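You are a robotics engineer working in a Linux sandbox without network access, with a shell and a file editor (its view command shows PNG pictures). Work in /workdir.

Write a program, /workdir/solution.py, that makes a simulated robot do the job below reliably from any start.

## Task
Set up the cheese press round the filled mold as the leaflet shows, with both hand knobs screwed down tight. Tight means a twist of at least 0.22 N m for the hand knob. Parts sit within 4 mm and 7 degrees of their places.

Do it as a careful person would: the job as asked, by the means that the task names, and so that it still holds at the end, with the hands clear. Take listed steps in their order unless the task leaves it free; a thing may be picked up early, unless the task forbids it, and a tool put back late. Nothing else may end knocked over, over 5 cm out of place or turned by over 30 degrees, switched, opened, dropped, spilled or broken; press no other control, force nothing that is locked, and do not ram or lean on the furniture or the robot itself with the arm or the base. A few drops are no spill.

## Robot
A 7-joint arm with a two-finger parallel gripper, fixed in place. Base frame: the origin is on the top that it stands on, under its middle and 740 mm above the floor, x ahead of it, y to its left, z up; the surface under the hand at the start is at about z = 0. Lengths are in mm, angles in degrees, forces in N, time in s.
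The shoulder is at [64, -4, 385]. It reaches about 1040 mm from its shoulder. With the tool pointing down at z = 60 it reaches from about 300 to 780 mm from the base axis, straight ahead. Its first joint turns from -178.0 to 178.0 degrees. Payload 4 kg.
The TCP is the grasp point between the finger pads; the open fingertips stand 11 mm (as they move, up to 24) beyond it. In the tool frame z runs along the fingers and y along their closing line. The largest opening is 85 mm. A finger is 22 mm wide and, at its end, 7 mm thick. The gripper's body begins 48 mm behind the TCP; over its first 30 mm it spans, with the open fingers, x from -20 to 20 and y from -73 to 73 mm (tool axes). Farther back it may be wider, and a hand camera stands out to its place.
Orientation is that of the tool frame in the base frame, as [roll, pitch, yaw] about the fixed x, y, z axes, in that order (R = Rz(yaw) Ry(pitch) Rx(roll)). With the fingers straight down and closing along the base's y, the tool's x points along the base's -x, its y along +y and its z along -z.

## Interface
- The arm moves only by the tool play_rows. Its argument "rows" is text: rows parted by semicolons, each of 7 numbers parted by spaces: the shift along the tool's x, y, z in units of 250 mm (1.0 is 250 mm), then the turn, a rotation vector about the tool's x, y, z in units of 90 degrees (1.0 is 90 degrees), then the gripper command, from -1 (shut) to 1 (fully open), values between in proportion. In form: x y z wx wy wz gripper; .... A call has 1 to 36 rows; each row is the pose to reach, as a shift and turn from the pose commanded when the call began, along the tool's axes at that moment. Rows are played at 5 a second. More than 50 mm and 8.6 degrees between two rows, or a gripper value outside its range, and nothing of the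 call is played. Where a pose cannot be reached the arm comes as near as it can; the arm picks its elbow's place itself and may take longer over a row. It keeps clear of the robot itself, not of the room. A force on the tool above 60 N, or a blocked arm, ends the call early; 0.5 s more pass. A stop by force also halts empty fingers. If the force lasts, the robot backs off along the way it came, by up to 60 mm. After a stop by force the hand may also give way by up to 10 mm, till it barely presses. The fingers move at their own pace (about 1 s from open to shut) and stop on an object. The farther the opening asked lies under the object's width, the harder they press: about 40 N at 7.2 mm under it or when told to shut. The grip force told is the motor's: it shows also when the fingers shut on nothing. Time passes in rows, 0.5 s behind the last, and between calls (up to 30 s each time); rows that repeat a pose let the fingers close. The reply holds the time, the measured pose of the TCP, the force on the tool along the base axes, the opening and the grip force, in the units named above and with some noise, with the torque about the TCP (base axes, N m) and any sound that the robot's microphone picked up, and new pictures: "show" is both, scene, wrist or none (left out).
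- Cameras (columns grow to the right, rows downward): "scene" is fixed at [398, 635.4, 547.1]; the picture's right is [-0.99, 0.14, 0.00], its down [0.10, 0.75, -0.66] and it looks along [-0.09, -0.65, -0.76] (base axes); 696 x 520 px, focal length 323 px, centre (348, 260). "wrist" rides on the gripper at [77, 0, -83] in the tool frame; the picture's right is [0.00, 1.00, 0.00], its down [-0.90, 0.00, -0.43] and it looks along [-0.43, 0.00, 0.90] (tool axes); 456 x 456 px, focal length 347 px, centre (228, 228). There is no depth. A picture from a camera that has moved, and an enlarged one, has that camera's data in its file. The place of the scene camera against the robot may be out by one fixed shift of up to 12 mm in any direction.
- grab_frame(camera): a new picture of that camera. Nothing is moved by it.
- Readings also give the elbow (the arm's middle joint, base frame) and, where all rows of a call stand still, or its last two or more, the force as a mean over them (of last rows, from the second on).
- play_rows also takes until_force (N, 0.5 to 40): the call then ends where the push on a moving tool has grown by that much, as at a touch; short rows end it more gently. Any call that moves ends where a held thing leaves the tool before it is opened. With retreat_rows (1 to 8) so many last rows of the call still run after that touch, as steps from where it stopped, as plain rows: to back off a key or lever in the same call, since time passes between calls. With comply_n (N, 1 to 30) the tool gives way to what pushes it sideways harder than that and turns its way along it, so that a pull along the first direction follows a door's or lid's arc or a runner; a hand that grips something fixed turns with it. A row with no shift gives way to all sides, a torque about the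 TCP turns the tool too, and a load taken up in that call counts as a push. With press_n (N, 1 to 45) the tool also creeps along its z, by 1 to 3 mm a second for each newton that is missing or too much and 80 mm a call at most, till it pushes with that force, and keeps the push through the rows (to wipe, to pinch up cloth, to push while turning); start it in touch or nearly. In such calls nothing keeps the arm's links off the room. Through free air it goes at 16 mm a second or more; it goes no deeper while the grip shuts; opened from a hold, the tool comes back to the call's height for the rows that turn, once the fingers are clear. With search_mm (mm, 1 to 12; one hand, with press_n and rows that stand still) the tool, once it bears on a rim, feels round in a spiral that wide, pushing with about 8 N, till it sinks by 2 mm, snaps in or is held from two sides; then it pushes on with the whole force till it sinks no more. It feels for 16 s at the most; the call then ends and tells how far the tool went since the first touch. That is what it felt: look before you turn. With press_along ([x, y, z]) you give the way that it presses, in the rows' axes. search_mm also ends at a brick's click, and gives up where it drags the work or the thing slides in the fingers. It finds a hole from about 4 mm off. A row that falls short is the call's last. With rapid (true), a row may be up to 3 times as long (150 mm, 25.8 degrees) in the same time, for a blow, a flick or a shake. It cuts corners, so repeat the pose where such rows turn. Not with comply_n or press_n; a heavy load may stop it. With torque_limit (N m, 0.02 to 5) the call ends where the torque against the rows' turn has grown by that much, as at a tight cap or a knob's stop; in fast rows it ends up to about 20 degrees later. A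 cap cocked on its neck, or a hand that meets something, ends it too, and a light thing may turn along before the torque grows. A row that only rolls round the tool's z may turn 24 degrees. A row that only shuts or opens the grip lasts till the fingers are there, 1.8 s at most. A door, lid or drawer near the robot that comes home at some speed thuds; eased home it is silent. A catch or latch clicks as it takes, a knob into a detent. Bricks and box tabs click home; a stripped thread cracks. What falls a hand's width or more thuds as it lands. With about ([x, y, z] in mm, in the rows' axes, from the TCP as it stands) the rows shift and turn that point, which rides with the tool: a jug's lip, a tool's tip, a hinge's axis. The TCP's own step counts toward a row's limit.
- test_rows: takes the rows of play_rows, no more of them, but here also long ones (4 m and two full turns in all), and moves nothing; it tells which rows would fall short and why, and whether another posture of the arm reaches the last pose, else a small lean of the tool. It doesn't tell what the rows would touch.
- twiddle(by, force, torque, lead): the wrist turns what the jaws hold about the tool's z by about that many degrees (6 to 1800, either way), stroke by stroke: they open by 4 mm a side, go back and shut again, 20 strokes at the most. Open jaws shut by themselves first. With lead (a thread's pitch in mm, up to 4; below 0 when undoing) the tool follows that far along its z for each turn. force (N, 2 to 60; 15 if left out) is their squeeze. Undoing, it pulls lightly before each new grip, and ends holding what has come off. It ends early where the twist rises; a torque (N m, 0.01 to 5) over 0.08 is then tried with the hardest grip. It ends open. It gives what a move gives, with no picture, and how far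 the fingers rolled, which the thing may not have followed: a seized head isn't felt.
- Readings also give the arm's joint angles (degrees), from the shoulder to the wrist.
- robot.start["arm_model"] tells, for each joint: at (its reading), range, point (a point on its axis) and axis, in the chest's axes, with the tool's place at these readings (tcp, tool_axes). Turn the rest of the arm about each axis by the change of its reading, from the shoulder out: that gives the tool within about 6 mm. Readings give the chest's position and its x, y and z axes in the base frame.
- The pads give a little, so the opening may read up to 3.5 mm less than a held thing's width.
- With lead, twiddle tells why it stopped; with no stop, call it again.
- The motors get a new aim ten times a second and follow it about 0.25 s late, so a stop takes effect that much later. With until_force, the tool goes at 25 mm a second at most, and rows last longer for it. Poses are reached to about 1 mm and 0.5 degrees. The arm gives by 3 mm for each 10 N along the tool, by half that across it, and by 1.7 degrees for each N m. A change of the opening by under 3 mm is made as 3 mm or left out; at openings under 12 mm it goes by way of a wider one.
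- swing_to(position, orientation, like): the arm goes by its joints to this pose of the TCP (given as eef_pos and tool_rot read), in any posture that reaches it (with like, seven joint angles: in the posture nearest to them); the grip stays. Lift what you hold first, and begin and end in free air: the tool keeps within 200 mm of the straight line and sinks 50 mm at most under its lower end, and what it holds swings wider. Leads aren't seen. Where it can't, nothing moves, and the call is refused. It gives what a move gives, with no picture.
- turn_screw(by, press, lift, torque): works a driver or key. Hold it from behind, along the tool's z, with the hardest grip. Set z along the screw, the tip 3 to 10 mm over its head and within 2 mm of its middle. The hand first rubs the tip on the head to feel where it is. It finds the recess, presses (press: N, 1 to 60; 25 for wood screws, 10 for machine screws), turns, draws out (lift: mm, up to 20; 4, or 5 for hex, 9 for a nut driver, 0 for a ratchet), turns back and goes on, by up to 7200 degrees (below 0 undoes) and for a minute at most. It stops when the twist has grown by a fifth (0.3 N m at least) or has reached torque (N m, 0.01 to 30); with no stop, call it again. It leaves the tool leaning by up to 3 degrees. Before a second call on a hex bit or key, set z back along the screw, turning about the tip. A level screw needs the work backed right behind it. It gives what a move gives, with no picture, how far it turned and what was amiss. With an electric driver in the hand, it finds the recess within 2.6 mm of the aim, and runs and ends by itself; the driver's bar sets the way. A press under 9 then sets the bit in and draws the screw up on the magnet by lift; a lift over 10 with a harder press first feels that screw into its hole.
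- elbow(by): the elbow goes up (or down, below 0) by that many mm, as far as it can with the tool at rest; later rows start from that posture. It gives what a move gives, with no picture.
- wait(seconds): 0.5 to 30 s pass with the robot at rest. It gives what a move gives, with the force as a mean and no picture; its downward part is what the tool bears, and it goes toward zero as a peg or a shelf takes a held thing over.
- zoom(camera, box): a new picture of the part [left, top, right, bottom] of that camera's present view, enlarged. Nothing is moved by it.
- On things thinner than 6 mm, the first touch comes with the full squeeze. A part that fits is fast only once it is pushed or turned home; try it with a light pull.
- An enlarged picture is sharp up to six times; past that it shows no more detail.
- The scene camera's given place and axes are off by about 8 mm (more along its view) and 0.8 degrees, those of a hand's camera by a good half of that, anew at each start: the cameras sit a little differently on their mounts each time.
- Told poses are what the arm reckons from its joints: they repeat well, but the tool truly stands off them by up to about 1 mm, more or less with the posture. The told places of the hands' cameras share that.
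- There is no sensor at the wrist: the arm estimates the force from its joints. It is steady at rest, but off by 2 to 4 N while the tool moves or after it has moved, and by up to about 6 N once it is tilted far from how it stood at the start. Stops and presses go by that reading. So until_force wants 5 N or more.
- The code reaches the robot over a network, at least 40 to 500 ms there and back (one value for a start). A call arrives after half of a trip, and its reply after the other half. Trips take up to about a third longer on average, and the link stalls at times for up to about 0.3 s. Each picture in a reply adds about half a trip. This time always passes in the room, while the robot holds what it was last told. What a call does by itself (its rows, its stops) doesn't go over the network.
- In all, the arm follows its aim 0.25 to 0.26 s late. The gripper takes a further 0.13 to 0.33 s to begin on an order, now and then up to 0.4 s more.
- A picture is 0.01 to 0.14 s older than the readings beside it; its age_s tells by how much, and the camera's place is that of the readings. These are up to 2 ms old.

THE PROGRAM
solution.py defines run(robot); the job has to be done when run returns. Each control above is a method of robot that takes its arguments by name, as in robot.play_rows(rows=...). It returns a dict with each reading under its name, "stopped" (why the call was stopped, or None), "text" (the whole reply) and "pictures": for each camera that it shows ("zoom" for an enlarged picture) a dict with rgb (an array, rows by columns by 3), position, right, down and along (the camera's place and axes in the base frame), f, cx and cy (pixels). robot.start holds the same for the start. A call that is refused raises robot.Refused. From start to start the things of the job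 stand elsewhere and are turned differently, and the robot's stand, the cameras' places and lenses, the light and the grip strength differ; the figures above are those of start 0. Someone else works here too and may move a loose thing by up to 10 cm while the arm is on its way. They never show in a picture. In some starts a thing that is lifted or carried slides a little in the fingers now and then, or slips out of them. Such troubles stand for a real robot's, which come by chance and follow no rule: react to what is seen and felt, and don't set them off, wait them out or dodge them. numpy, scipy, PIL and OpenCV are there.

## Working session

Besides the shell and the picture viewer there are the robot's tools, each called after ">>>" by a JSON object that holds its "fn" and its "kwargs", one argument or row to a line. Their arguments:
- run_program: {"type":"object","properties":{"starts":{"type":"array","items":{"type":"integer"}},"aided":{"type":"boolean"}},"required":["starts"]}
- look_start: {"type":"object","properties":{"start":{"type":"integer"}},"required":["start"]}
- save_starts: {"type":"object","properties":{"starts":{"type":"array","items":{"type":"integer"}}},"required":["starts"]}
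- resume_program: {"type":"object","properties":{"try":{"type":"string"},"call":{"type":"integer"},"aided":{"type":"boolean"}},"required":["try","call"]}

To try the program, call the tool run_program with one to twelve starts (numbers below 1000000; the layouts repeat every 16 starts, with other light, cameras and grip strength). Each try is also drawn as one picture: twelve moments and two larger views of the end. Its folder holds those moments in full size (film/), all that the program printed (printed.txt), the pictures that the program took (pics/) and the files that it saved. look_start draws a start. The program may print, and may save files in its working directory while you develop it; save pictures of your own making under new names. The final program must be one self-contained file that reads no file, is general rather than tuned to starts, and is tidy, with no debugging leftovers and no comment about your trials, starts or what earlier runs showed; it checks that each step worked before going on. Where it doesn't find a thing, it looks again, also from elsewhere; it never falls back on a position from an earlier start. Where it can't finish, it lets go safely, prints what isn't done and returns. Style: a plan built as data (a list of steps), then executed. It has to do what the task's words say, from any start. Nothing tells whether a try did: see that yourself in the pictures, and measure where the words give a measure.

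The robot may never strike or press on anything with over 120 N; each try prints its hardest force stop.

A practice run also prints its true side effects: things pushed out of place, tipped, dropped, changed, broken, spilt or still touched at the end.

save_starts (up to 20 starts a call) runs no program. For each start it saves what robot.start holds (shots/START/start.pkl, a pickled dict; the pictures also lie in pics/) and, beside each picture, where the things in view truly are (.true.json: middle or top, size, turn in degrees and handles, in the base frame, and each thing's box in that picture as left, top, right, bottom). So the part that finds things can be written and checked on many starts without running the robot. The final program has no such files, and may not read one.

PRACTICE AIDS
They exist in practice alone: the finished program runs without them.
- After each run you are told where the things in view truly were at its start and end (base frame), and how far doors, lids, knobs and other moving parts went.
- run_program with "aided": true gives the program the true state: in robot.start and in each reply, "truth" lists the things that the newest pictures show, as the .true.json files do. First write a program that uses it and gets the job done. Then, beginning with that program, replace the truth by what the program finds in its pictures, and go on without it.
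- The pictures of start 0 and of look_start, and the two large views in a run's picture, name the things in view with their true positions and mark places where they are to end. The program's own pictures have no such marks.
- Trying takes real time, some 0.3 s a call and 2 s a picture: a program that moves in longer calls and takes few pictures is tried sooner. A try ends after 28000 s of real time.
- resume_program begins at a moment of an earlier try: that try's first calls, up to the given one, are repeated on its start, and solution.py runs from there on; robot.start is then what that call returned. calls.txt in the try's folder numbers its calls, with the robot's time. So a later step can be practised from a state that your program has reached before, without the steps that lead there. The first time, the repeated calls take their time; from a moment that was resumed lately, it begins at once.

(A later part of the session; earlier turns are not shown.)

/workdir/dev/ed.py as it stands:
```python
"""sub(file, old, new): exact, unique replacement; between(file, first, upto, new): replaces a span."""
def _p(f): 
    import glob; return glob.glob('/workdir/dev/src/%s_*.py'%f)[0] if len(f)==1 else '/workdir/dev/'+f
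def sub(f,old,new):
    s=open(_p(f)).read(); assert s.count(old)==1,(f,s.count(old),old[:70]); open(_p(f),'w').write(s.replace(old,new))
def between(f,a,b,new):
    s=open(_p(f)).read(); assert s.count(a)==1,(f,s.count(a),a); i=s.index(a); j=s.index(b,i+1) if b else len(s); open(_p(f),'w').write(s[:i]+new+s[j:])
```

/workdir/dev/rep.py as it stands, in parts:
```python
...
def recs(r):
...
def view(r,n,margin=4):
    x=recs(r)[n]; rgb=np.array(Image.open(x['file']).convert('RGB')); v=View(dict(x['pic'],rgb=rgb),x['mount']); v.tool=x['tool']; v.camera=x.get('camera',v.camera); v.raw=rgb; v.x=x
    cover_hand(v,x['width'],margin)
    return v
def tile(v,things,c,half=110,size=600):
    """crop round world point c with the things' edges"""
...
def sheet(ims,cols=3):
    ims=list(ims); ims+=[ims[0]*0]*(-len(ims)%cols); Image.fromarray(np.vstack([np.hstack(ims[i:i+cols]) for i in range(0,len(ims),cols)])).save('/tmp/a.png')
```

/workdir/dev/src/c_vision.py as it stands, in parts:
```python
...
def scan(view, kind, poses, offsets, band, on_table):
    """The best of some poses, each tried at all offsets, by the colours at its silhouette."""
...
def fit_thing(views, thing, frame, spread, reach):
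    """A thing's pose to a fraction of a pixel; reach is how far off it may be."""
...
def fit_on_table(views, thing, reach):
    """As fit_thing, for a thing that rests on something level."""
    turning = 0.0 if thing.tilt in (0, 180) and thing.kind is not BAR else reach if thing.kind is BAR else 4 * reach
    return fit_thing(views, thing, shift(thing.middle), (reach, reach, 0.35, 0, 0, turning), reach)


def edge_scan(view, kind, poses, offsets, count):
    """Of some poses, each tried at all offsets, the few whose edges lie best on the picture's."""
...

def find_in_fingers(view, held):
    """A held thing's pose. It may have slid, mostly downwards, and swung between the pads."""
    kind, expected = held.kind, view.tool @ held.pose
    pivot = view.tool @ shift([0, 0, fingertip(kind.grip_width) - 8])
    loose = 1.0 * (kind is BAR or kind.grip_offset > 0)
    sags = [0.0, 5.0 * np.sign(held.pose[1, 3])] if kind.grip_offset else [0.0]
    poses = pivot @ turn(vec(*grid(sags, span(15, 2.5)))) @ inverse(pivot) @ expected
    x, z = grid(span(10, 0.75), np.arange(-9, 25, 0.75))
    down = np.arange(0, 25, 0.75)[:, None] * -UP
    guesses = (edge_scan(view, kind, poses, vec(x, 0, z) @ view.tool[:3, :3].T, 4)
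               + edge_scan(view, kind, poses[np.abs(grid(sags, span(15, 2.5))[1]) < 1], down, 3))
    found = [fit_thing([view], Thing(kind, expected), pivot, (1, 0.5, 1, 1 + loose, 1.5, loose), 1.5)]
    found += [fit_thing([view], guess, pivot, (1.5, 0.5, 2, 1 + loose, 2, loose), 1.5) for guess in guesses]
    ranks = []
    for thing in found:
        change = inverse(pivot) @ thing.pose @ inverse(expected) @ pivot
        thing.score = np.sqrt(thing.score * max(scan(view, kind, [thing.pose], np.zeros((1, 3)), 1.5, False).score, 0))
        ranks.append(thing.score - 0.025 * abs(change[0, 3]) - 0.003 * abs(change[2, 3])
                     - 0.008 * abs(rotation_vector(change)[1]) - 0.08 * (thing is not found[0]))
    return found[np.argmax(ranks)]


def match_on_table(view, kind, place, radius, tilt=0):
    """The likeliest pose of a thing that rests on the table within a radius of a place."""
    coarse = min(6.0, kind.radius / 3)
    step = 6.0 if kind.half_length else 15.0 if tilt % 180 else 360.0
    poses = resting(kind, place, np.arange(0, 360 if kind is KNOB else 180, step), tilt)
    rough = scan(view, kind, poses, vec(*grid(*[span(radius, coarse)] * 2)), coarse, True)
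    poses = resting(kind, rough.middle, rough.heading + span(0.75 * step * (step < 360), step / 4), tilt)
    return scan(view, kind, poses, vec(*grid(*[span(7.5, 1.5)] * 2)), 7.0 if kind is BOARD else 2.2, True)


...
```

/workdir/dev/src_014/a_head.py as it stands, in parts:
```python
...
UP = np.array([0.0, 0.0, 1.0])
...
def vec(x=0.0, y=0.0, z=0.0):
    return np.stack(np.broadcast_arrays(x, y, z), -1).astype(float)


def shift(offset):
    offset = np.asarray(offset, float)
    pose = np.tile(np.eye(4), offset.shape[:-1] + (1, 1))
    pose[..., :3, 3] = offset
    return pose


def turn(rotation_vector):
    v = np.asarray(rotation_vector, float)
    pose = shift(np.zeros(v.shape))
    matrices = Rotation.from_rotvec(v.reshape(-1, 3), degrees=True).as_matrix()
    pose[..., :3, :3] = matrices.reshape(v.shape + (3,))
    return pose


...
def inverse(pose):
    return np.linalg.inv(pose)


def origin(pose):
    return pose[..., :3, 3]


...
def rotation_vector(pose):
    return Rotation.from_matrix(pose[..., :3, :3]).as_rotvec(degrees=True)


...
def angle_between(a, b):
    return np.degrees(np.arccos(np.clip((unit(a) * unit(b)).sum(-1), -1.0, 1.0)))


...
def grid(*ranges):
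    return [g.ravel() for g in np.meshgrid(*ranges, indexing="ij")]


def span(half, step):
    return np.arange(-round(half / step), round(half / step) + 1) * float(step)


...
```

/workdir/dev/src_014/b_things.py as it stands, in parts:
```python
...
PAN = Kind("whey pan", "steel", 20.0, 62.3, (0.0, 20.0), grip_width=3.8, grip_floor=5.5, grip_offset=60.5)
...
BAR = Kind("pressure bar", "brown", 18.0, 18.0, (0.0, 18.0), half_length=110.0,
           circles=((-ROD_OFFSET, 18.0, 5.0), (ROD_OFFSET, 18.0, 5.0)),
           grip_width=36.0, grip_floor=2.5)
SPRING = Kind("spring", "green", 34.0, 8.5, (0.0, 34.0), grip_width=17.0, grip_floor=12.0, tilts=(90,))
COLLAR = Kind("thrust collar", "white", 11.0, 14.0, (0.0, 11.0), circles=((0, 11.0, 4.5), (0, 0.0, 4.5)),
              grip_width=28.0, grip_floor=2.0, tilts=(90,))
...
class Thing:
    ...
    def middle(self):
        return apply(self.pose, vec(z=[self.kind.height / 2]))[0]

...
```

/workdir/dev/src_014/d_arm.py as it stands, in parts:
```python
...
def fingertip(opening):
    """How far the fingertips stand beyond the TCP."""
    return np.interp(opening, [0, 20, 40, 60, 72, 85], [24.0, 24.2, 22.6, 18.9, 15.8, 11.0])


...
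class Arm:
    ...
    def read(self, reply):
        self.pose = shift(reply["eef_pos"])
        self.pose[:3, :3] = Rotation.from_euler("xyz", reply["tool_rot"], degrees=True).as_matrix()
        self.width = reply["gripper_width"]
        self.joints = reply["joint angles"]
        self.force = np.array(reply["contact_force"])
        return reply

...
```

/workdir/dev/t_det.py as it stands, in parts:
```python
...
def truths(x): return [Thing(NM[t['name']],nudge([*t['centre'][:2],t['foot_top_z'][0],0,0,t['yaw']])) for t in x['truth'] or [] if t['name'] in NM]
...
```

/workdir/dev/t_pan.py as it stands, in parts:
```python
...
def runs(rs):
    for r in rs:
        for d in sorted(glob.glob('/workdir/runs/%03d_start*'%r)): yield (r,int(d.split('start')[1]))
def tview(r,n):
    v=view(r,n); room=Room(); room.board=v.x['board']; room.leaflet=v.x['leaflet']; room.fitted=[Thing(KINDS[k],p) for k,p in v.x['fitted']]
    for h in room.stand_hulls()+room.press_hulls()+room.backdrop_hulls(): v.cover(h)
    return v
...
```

```bash
cd /workdir/runs && cat 015*/notes.log | grep -E "in hand" | python3 -c "
import sys,re,collections,numpy as np
D=collections.defaultdict(list)
for l in sys.stdin:
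    t=l[l.index('in hand')+8:]; k=re.match(r'[a-z ]+',t).group().strip(); D[k].append([float(x) for x in re.findall(r'-?\d+\.\d*',t)])
np.set_printoptions(precision=1,suppress=True,linewidth=200)
for k,v in D.items():
    v=np.array(v); print(k,len(v),'score',np.sort(v[:,0])[:3].round(2).tolist(),'sd',v[:,1:].std(0))
    for r in v:
        if np.abs(r[1:4]).max()>2 or np.abs(r[4:]).max()>3: print('    ',r[0],r[1:])
"; cat ../dev/tr.py ../dev/seg.sh; cat ../dev/t_hand.py | head -40
```

```text
whey pan 13 score [0.51, 0.6, 0.64] sd [2.5 0.8 3.3 2.9 5.5 0.2]
     0.51 [-4.   1.4  4.1 -5.3 -2.1  0.1]
     0.75 [ -3.2   0.    5.2   0.5 -10.4  -0. ]
     0.66 [ 4.9  1.3 10.4 -4.7 12.7 -0.1]
     0.75 [-0.4 -1.2  2.6  4.4  0.6 -0.1]
     0.7 [ 0.9 -1.3  2.9  3.7  2.  -0.2]
     0.69 [ 5.4 -1.4  7.9  5.3 11.5  0.1]
filled mold 13 score [0.62, 0.63, 0.63] sd [0.6 1.1 0.2 0.9 0.2 0.3]
follower 12 score [0.84, 0.84, 0.88] sd [0.2 0.2 0.2 0.2 0.1 0. ]
pusher block 18 score [0.81, 0.92, 0.95] sd [0.2 0.2 0.2 0.2 0.1 0. ]
pressure bar 13 score [0.84, 0.87, 0.9] sd [0.2 0.2 0.2 1.1 0.2 0.2]
spring 29 score [0.7, 0.75, 0.78] sd [1.4 0.3 2.1 0.5 2.8 0. ]
     0.87 [-2.5  0.1  2.1  0.4 -4.5 -0. ]
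     0.84 [-4.4  0.6  1.  -0.2 -4.5  0. ]
     0.87 [-2.5  0.3 -1.4 -0.1 -7.7  0. ]
     0.83 [ -2.6   0.3   1.3  -0.2 -12.2   0. ]
     0.98 [ 1.7  0.1 -7.3  0.1 -7.4 -0. ]
     0.88 [-2.6 -0.1  0.6  0.3 -3.9  0. ]
     0.82 [-3.2 -0.6  3.4  1.1 -4.6 -0. ]
     0.87 [-3.6 -0.   0.5  0.7 -5.7 -0. ]
     0.75 [ 1.6  0.2 -6.  -0.1 -0.6  0. ]
     0.88 [-3.2 -0.2  1.8 -0.8 -4.1 -0. ]
     0.86 [-2.3  0.1 -2.4 -0.1 -7.3  0. ]
     0.87 [-2.5 -0.5  0.2  0.5 -3.1 -0. ]
     0.88 [-2.2 -0.6 -1.2  1.6 -5.7 -0.1]
thrust collar 25 score [0.91, 0.91, 0.93] sd [0.2 0.1 0.5 0.1 0.2 0. ]
     0.99 [-0.5 -0.3 -2.5  0.2  0.1 -0. ]
hand knob 26 score [0.52, 0.56, 0.57] sd [0.4 0.2 0.4 0.4 0.3 0. ]
"""tr.py run start name: where a thing truly was, each time that it changed."""
exec(open('/workdir/dev/rep.py').read())
r=(int(sys.argv[1]),int(sys.argv[2])); last=None
for n,x in recs(r).items():
    now=[(t['centre'],t['yaw'],t.get('tilt')) for t in x['truth'] or [] if any(a in t['name'] for a in sys.argv[3:])]
    if now and now!=last: print(n,x['by'],now); last=now
#!/bin/sh
# seg.sh rundir firstpic lastpic
grep -vE "STEP|survey" /workdir/runs/$1/notes.log | awk -v x=$2 -v y=$3 '{split($3,a,/[p\]]/); if (a[2]>=x && a[2]<=y) print}' | tr -s ' ' | cut -c1-${W:-150}
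exec(open('/workdir/dev/t_pan.py').read().split("if __name__=='__main__':\n    both")[0])
INV={v.name:k for k,v in NM.items()}
from collections import defaultdict
import time
O=defaultdict(list); t0=time.time(); c=0
for r in runs([int(a) for a in sys.argv[1:]]):
    for n,x in recs(r).items():
        if x['held'] and ('bring_over' in x['by'] or 'set_aside' in x['by']):
            k=KINDS[x['held'][0]]; m=Thing(k,x['tool']@x['held'][1]).middle
            T=[t for t in x['truth'] or [] if t['name']==INV[k.name] and np.linalg.norm(np.array(t['centre'])-m)<30]
            if not T: continue
            s=find_in_fingers(view(r,n),Thing(k,x['held'][1])); c+=1; C=np.array(T[0]['centre'])
            d=(C-s.middle)@x['tool'][:3,:3]; d[1]*=np.sign(x['held'][1][1,3]) or 1; tl=angle_between(s.pose[:3,2],UP)
            O[k.name].append([*d,s.score])
            if np.linalg.norm(d*[1,1,.5])>2 or np.linalg.norm(C-m)>4 or s.score<.6: print(r,n,k.name,'slid',(C-m)@x['tool'][:3,:3],'err',d,'tilt',T[0]['tilt'],'%.1f score %.2f'%(tl,s.score))
for k,a in O.items():
    a=np.array(a); print(k,len(a),'median',np.median(a,0),'mad',np.median(np.abs(a-np.median(a,0)),0),'min score %.2f'%a[:,3].min())
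print((time.time()-t0)/c)
```

```bash
cd /workdir/dev && cat rep.py | head -50; sed -n 1,25p t_pan.py; python3 t_hand.py 15 | cut -c1-170
```

```text
"""Replay helpers: views of a recorded run."""
import sys, pickle, glob, json
exec(''.join(open(f).read() for f in sorted(glob.glob('/workdir/dev/src/[a-z]_*.py'))))
from PIL import Image
np.set_printoptions(precision=2, suppress=True, linewidth=200)
def note(*a): print(*a)
KINDS={k.name:k for k in (PAN,MOLD,FOLLOWER,PUSHER,BAR,SPRING,COLLAR,KNOB,BOARD)}
def rundir(r): return glob.glob('/workdir/runs/%03d_*'%r)[0] if isinstance(r,int) else '/workdir/runs/%03d_start%d'%r
_c={}
def recs(r):
    if r not in _c:
        d=rundir(r); R={x['n']:x for x in pickle.load(open(d+'/rec.pkl','rb'))}
        fs=sorted(glob.glob(d+'/pics/*_wrist.json')); J=[np.array(json.load(open(f))['position']) for f in fs]; j=0
        for n,x in R.items():
            while j<len(fs) and np.abs(J[j]-x['pic']['position']).max()>.06: j+=1
            x['file']=fs[j][:-4]+'png' if j<len(fs) else None; j+=1
        _c[r]=R
    return _c[r]
def view(r,n,margin=4):
    x=recs(r)[n]; rgb=np.array(Image.open(x['file']).convert('RGB')); v=View(dict(x['pic'],rgb=rgb),x['mount']); v.tool=x['tool']; v.camera=x.get('camera',v.camera); v.raw=rgb; v.x=x
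    cover_hand(v,x['width'],margin)
    return v
def tile(v,things,c,half=110,size=600):
    """crop round world point c with the things' edges"""
    u=v.project(np.array([c]))[0]; k=size/(2*half); M=np.float32([[k,0,size/2-k*u[0]],[0,k,size/2-k*u[1]]])
    im=cv2.warpAffine(v.raw,M,(size,size),flags=cv2.INTER_CUBIC)
    g=max(1,min(3.,140/np.percentile(im,90).clip(1))); im=np.uint8(np.clip(im*g,0,255))
    for t,col in zip(things,[(255,0,255),(0,255,255),(255,255,0)]*5):
        e,px,_=trace(v,outline(t.kind),t.pose)
        for p in px[e.seen&(sample(v.clear,px)>.5)]: cv2.circle(im,tuple(int(a) for a in (M@[*p,1])*16),20,col,-1,cv2.LINE_AA,4)
    return im
def sheet(ims,cols=3):
    ims=list(ims); ims+=[ims[0]*0]*(-len(ims)%cols); Image.fromarray(np.vstack([np.hstack(ims[i:i+cols]) for i in range(0,len(ims),cols)])).save('/tmp/a.png')
exec(open('/workdir/dev/t_det.py').read().split("if __name__")[0])
def runs(rs):
    for r in rs:
        for d in sorted(glob.glob('/workdir/runs/%03d_start*'%r)): yield (r,int(d.split('start')[1]))
def tview(r,n):
    v=view(r,n); room=Room(); room.board=v.x['board']; room.leaflet=v.x['leaflet']; room.fitted=[Thing(KINDS[k],p) for k,p in v.x['fitted']]
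    for h in room.stand_hulls()+room.press_hulls()+room.backdrop_hulls(): v.cover(h)
    return v
if __name__=='__main__':
    both=bead_edges
    def outer(kind,eye): return both(kind,eye)[:1]
    rows=[]
    for r in runs([13,14]):
        c=0
        for n,x in recs(r).items():
            if x['fitted'] or x['held'] or not ('measure' in x['by'] or 'reach_for' in x['by']): continue
            v=tview(r,n); T=[t for t in truths(x) if t.kind is PAN]
            if not T or np.linalg.norm((T[0].middle-origin(v.tool))[:2])>75: continue
            c+=1
            if c>4: break
            t=T[0]; out=[]
            m=scan(v,PAN,[t.pose],vec(*grid(*[span(7.5,1.5)]*2))+[.4,.7,0],2.2,True)
            out+=[np.linalg.norm((m.middle-t.middle)[:2]),m.score]
            for f,reach in ((both,1.2),(outer,2.5)):
                bead_edges=f; s=fit_on_table([v],m,reach); out+=[np.linalg.norm((s.middle-t.middle)[:2]),s.score]
(15, 48) 21 whey pan slid [-0.76  0.58  0.87] err [ 2.9  -0.13 -3.29] tilt 1 5.8 score 0.51
(15, 48) 51 spring slid [ 0.94  0.01 -0.04] err [ 2.09 -0.18 -2.23] tilt 0 4.6 score 0.87
(15, 49) 12 whey pan slid [ 0.28 -0.85  3.46] err [ 0.74 -1.    3.1 ] tilt 1 0.4 score 0.60
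(15, 49) 35 spring slid [-1.94 -0.46 -1.74] err [ 1.12 -0.95 -2.83] tilt 0 4.4 score 0.84
(15, 50) 44 spring slid [ 1.9  -0.7  -2.62] err [ 2.11 -0.67 -3.42] tilt 1 2.4 score 0.84
(15, 51) 16 filled mold slid [1.69 1.75 1.81] err [ 1.61 -1.37  1.56] tilt 1 1.0 score 0.75
(15, 51) 42 spring slid [ 1.97 -0.3   0.36] err [ 3.05 -0.54 -1.66] tilt 0 2.6 score 0.82
(15, 51) 44 spring slid [ 3.25 -0.1  -2.38] err [ 3.35 -0.19 -1.39] tilt 1 1.5 score 0.78
(15, 51) 50 spring slid [ 1.42 -0.13 -0.04] err [ 1.97 -0.34  0.28] tilt 0 0.6 score 0.87
(15, 51) 62 hand knob slid [1.14 0.13 1.13] err [0.74 0.16 2.04] tilt 0 0.4 score 0.58
(15, 52) 37 spring slid [ 0.13 -1.36 -0.32] err [-3.37 -1.45  5.71] tilt 0 7.4 score 0.98
(15, 52) 44 spring slid [-0.51  0.08  0.22] err [ 1.36  0.37 -3.21] tilt 0 4.7 score 0.82
(15, 53) 11 whey pan slid [ 1.91  0.58 -0.06] err [ -0.83  -0.07 -10.79] tilt 3 13.4 score 0.66
(15, 53) 47 hand knob slid [-0.4   0.39  0.7 ] err [-0.4   0.7   1.09] tilt 0 0.4 score 0.52
(15, 53) 50 hand knob slid [-0.55 -0.54  0.77] err [-0.65 -0.19  1.24] tilt 0 0.3 score 0.56
(15, 54) 18 filled mold slid [1.88 0.17 0.29] err [ 2.02  0.28 -0.52] tilt 0 0.7 score 1.01
(15, 57) 39 spring slid [-1.19 -0.03 -0.67] err [-2.92 -0.19  5.32] tilt 0 0.5 score 0.75
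(15, 57) 51 hand knob slid [ 0.04  0.26 -0.51] err [-0.13  0.32 -0.52] tilt 0 1.1 score 0.57
(15, 58) 12 whey pan slid [-0.4  -0.82  1.35] err [-3.77 -0.33 -6.79] tilt 1 12.9 score 0.69
(15, 58) 33 spring slid [ 1.25 -0.05 -0.63] err [ 2.01  0.1  -0.73] tilt 0 1.6 score 0.70
(15, 63) 53 hand knob slid [-0.15  0.15  0.47] err [-0.08  0.34  0.6 ] tilt 0 0.6 score 0.58
(15, 63) 56 hand knob slid [ 0.52  0.02 -0.18] err [ 0.78  0.1  -0.37] tilt 0 1.4 score 0.57
whey pan 13 median [ 0.35 -0.33  0.18  0.7 ] mad [0.43 0.33 2.24 0.04] min score 0.51
filled mold 13 median [ 0.23 -0.39 -0.32  0.78] mad [0.51 0.21 0.42 0.05] min score 0.62
follower 12 median [ 0.46  0.13 -0.4   0.9 ] mad [0.51 0.18 0.6  0.03] min score 0.84
pusher block 18 median [ 0.55 -0.13 -0.12  0.98] mad [0.32 0.34 0.56 0.01] min score 0.81
pressure bar 13 median [ 0.22  0.04 -0.56  0.92] mad [0.27 0.37 0.51 0.01] min score 0.84
spring 29 median [ 0.94 -0.19 -0.47  0.87] mad [0.7  0.27 0.75 0.02] min score 0.70
thrust collar 25 median [0.41 0.06 0.18 0.97] mad [0.31 0.27 0.58 0.02] min score 0.91
hand knob 26 median [-0.12  0.01  0.57  0.72] mad [0.45 0.33 0.66 0.13] min score 0.52
0.3763183619351995
```

```bash
cd /workdir/dev && python3 - <<'EOF'
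from ed import *
between('c','def find_in_fingers','def match_on_table','''def find_in_fingers(view, held):
    """A held thing's pose. It may have slid down and sagged or, less likely, been pushed askew."""
    kind, expected = held.kind, view.tool @ held.pose
    pivot = view.tool @ shift([0, 0, fingertip(kind.grip_width) - 8])
    loose = 1.0 * (kind is BAR or kind.grip_offset > 0)
    trust = 0.05 if kind in (PAN, SPRING) else 1.0      # in what the edges show of a shift across the pads
    sags = np.arange(0, 14, 1.5) * np.sign(held.pose[1, 3]) if kind.grip_offset else np.zeros(1)
    sagged, swung = (pivot @ turn(vec(*grid(*turns))) @ inverse(pivot) @ expected
                     for turns in ((sags, [0]), (sags[::3], span(15, 2.5))))
    x, z = grid(span(10, 0.75), np.arange(-9, 25, 0.75))
    guesses = ([Thing(kind, expected)] + edge_scan(view, kind, sagged, vec(z=np.arange(-25, 9, 0.75)), 4)
               + edge_scan(view, kind, swung, vec(x, 0, z) @ view.tool[:3, :3].T, 4))
    found = [fit_thing([view], guess, pivot, (trust, 0.5 * trust, 1.5, trust + loose, 1.5 * trust, loose), 1.5)
             for guess in guesses]
    ranks = []
    for thing in found:
        change = inverse(pivot) @ thing.pose @ inverse(expected) @ pivot
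        askew = 0.025 * abs(change[0, 3]) + 0.008 * abs(rotation_vector(change)[1])
        colours = scan(view, kind, [thing.pose], np.zeros((1, 3)), 1.5, False).score
        thing.score = np.sqrt(thing.score * max(colours, 0))
        ranks.append(thing.score - askew * (1 + 2 * (trust < 1)) - 0.003 * abs(change[2, 3])
                     - 0.08 * (thing is not found[0]))
    return found[np.argmax(ranks)]


''')
EOF
python3 t_hand.py 13 14 15 | cut -c1-170
```

```text
(13, 2) 39 spring slid [ 0.34 -0.2  -0.55] err [ 0.34 -0.2  -1.79] tilt 0 0.3 score 0.56
(13, 2) 42 spring slid [-1.34 -0.17 -0.84] err [-1.37 -0.18  3.38] tilt 0 0.4 score 0.54
(13, 6) 13 whey pan slid [ 1.41 -0.79  2.08] err [ 2.15 -0.8   2.77] tilt 2 0.2 score 0.77
(13, 9) 16 filled mold slid [-0.63 -0.03  0.81] err [0.2  0.35 0.71] tilt 0 0.6 score 0.58
(13, 9) 39 spring slid [ 0.52  0.21 -0.27] err [ 2.02  0.21 -0.83] tilt 0 0.2 score 0.75
(14, 11) 25 follower slid [-0.39 -0.2  17.9 ] err [ 0.25 -0.3  -1.27] tilt 0 0.4 score 0.96
(14, 11) 26 follower slid [-7.27 -1.32  7.49] err [-0.41 -1.08 -0.83] tilt 3 3.6 score 0.92
(14, 32) 13 whey pan slid [0.17 1.15 4.48] err [-0.19 -1.06 -0.32] tilt 2 0.6 score 0.79
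(14, 32) 73 hand knob slid [0.08 0.77 7.14] err [-0.05 -0.49 -1.11] tilt 4 2.3 score 0.80
(14, 36) 13 whey pan slid [-1.28 -1.36 14.4 ] err [-1.78 -0.49  1.02] tilt 6 7.7 score 0.72
(14, 36) 14 whey pan slid [-1.58 -1.66 17.08] err [ 1.05 -0.45 -0.98] tilt 8 8.6 score 0.79
(14, 36) 15 whey pan slid [-2.24 -0.64 17.24] err [ 0.18 -0.17  5.73] tilt 6 6.9 score 0.76
(14, 36) 16 whey pan slid [-2.82 -1.72 17.15] err [-0.55 -0.58  8.21] tilt 6 10.2 score 0.77
(14, 36) 68 hand knob slid [-1.34 -1.07  4.92] err [-0.51 -1.02 -1.36] tilt 6 2.2 score 0.79
(14, 36) 69 hand knob slid [-11.57  -0.35 -19.1 ] err [-11.86  -0.42 -18.7 ] tilt 11 0.8 score 0.00
(14, 44) 12 whey pan slid [-1.32 -0.45  6.69] err [-1.83  0.24 -6.97] tilt 12 6.0 score 0.59
(14, 44) 58 hand knob slid [-0.02 -0.33 -1.16] err [ 0.39 -0.28 -1.15] tilt 0 0.6 score 0.52
(14, 44) 61 hand knob slid [ 0.88 -0.29 -1.22] err [ 1.65 -0.23 -1.86] tilt 0 0.1 score 0.55
(14, 46) 77 hand knob slid [-1.21  0.68  0.23] err [-1.04  0.55  0.4 ] tilt 0 0.2 score 0.53
(14, 8) 52 spring slid [-0.4   0.1   0.33] err [ 1.98  0.1  -1.78] tilt 0 2.4 score 0.83
(15, 48) 21 whey pan slid [-0.76  0.58  0.87] err [-0.6  -0.56  4.51] tilt 1 0.4 score 0.48
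(15, 48) 51 spring slid [ 0.94  0.01 -0.04] err [ 2.65  0.01 -2.94] tilt 0 5.0 score 0.89
(15, 49) 35 spring slid [-1.94 -0.46 -1.74] err [ 1.29 -0.46 -3.18] tilt 0 4.9 score 0.89
(15, 50) 39 spring slid [ 1.06  0.08 -0.78] err [1.06 0.07 0.61] tilt 0 0.2 score 0.59
(15, 50) 44 spring slid [ 1.9  -0.7  -2.62] err [ 3.41 -0.7  -5.31] tilt 1 0.1 score 0.84
(15, 51) 16 filled mold slid [1.69 1.75 1.81] err [ 1.6  -1.36  1.57] tilt 1 1.0 score 0.75
(15, 51) 42 spring slid [ 1.97 -0.3   0.36] err [ 1.98 -0.31  1.31] tilt 0 0.2 score 0.54
(15, 51) 44 spring slid [ 3.25 -0.1  -2.38] err [ 3.24 -0.1  -1.84] tilt 1 0.1 score 0.68
(15, 51) 62 hand knob slid [1.14 0.13 1.13] err [0.69 0.17 2.1 ] tilt 0 0.3 score 0.57
(15, 52) 11 whey pan slid [-1.03 -0.53  3.29] err [  0.16  -0.35 -11.16] tilt 12 4.4 score 0.71
(15, 52) 40 spring slid [-2.65 -0.1   0.07] err [-2.34 -0.09  0.74] tilt 0 5.1 score 0.87
(15, 52) 44 spring slid [-0.51  0.08  0.22] err [ 1.16  0.08 -3.41] tilt 0 2.4 score 0.83
(15, 53) 11 whey pan slid [ 1.91  0.58 -0.06] err [2.12 0.32 0.23] tilt 3 7.5 score 0.55
(15, 53) 47 hand knob slid [-0.4   0.39  0.7 ] err [-0.41  0.69  1.11] tilt 0 0.4 score 0.52
(15, 53) 50 hand knob slid [-0.55 -0.54  0.77] err [-0.67 -0.19  1.26] tilt 0 0.3 score 0.56
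(15, 54) 18 filled mold slid [1.88 0.17 0.29] err [ 2.05  0.26 -0.64] tilt 0 0.7 score 1.01
(15, 57) 51 hand knob slid [ 0.04  0.26 -0.51] err [-0.14  0.31 -0.53] tilt 0 1.1 score 0.57
(15, 58) 12 whey pan slid [-0.4  -0.82  1.35] err [-0.66 -0.55  4.66] tilt 1 3.4 score 0.44
(15, 63) 53 hand knob slid [-0.15  0.15  0.47] err [-0.09  0.33  0.62] tilt 0 0.5 score 0.58
(15, 63) 56 hand knob slid [ 0.52  0.02 -0.18] err [ 0.79  0.1  -0.39] tilt 0 1.4 score 0.57
whey pan 27 median [ 0.19 -0.47  0.77  0.76] mad [0.62 0.3  1.09 0.05] min score 0.44
filled mold 25 median [ 0.2  -0.34 -0.27  0.81] mad [0.32 0.24 0.41 0.06] min score 0.58
follower 26 median [ 0.16  0.07 -0.48  0.92] mad [0.3  0.26 0.4  0.03] min score 0.83
pusher block 32 median [ 0.3  -0.05 -0.13  0.97] mad [0.41 0.31 0.51 0.01] min score 0.81
pressure bar 26 median [ 0.03 -0.16 -0.59  0.92] mad [0.3  0.4  0.46 0.02] min score 0.85
spring 54 median [-0.15 -0.08  0.16  0.84] mad [0.68 0.16 0.8  0.04] min score 0.54
thrust collar 47 median [ 0.35  0.04 -0.34  0.97] mad [0.35 0.34 0.48 0.02] min score 0.90
hand knob 55 median [-0.17 -0.09  0.12  0.78] mad [0.39 0.33 0.6  0.09] min score 0.00
0.439308274282168
```

```bash
cd /workdir/dev && cat > /tmp/v1.py <<'EOF'
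exec(open('/workdir/dev/t_pan.py').read().split("if __name__=='__main__':\n    both")[0])
ims=[]
for r,n in [((15,52),11),((15,48),21),((15,58),12),((15,53),11),((15,48),51),((15,49),35)]:
    v=view(r,n); x=v.x; k=KINDS[x['held'][0]]; h=Thing(k,x['held'][1]); s=find_in_fingers(v,h); e=Thing(k,v.tool@h.pose)
    if k is PAN: ims.append(tile(v,[s,e],v.eye+v.camera[:3,2]*100,228,456))
    else: ims.append(tile(v,[s,e],s.middle,80,456))
sheet(ims,3)
EOF
python3 /tmp/v1.py
```

```text
(no output)
```

View /tmp/a.png

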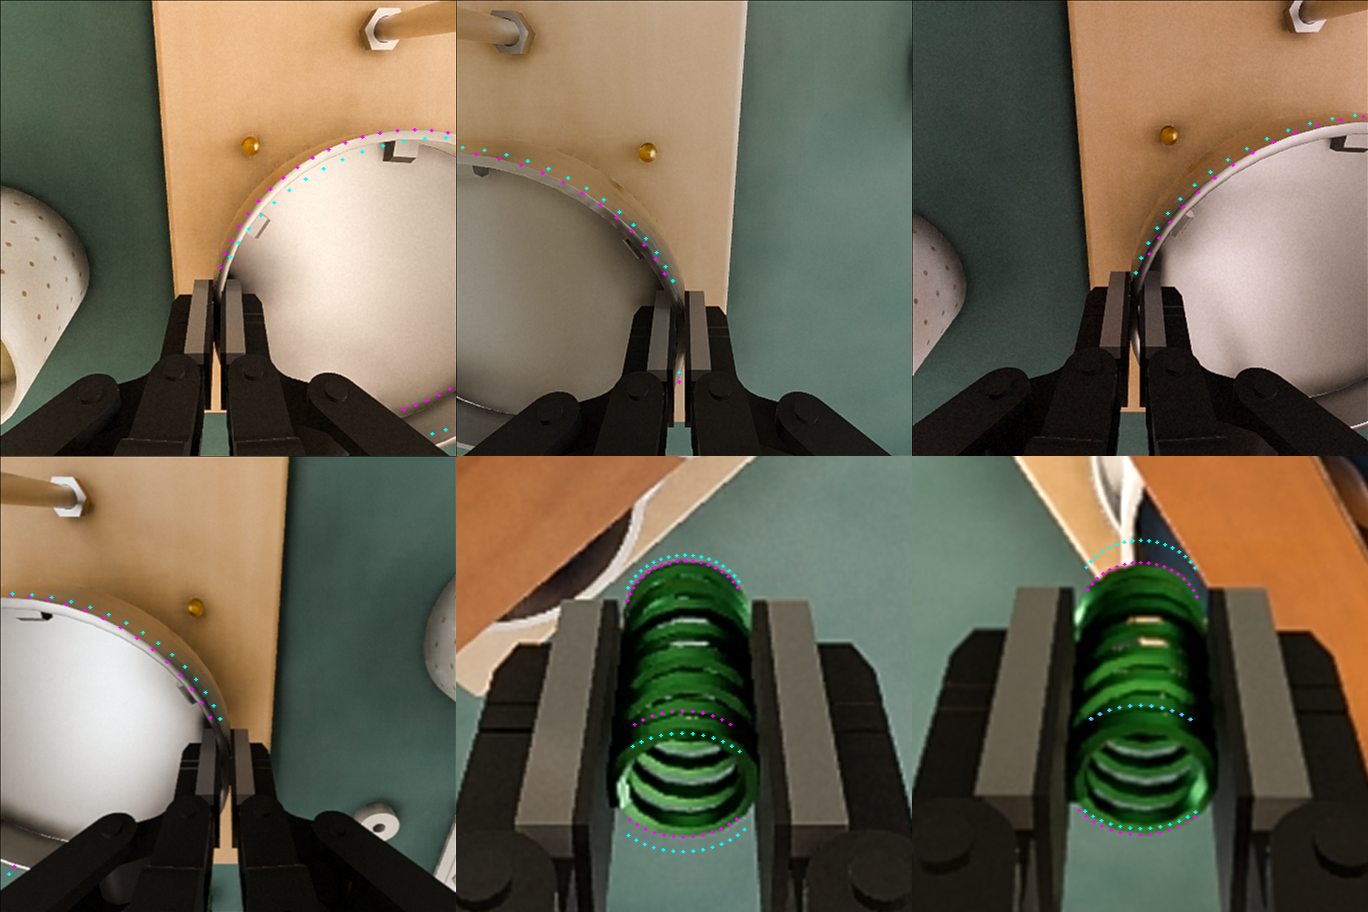

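```bash
cd /workdir/dev && cat > t_spring.py <<'EOF'
exec(open('/workdir/dev/t_pan.py').read().split("if __name__=='__main__':\n    both")[0])
import dataclasses
C=[]
for r in runs([13,14,15]):
    for n,x in recs(r).items():
        if x['held'] or not ('measure' in x['by'] or 'reach_for' in x['by']): continue
        for k in (SPRING,COLLAR):
            T=[t for t in truths(x) if t.kind is k and t.middle[2]<25 and t.tilt==0]
            T=[t for t in T if np.linalg.norm((t.middle-origin(x['tool']))[:2])<8]
            if T and angle_between(-x['tool'][:3,2],UP)<3: C.append((r,n,'measure' in x['by'],T[0],tview(r,n)))
print(len(C))
def ev(kind,name):
    for m in (True,False):
        E=[]
        for r,n,mm,t,v in C:
            if mm!=m or t.kind.name!=kind.name: continue
            s=fit_on_table([v],Thing(kind,t.pose),2.5 if m else 1.2); E.append([*((s.middle-t.middle)@v.tool[:3,:3]),s.score])
        E=np.array(E); print(name,'hover' if m else 'down ',len(E),'mean',E.mean(0),'sd',E.std(0),'max',np.abs(E[:,0]).max().round(1))
ev(COLLAR,'collar')
for lo,hi in ((0,34),(1.5,32.5),(2.5,31.5),(0,31),(3,34)):
    SPRING=dataclasses.replace(SPRING,body=(lo,hi)); ev(SPRING,(lo,hi))
EOF
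python3 t_spring.py
```

```text
181
collar hover 43 mean [-0.04  0.14 -0.11  0.97] sd [0.54 0.43 0.16 0.02] max 1.6
collar down  44 mean [-0.08  0.11  0.12  0.96] sd [0.49 0.44 0.42 0.07] max 1.4
(0, 34) hover 48 mean [ 0.11  0.13 -0.02  0.79] sd [0.8  0.54 0.09 0.02] max 1.9
(0, 34) down  46 mean [0.3  0.13 0.04 0.65] sd [0.75 0.5  0.13 0.13] max 1.9
(1.5, 32.5) hover 48 mean [ 0.14  0.02 -0.12  0.72] sd [0.64 0.42 0.07 0.08] max 1.5
(1.5, 32.5) down  46 mean [ 0.53  0.15 -0.21  0.66] sd [0.68 0.45 0.16 0.11] max 1.9
(2.5, 31.5) hover 48 mean [ 0.31  0.1  -0.06  0.6 ] sd [0.59 0.45 0.03 0.06] max 1.8
(2.5, 31.5) down  46 mean [ 0.57  0.12 -0.08  0.53] sd [0.85 0.43 0.07 0.07] max 2.1
(0, 31) hover 48 mean [-0.38 -0.   -0.08  0.64] sd [0.64 0.46 0.04 0.08] max 1.9
(0, 31) down  46 mean [-0.18  0.01 -0.14  0.56] sd [0.58 0.36 0.13 0.09] max 2.2
(3, 34) hover 48 mean [ 0.76  0.12 -0.15  0.77] sd [0.64 0.53 0.08 0.06] max 1.8
(3, 34) down  46 mean [ 1.42  0.16 -0.08  0.73] sd [0.76 0.44 0.22 0.1 ] max 2.8
```

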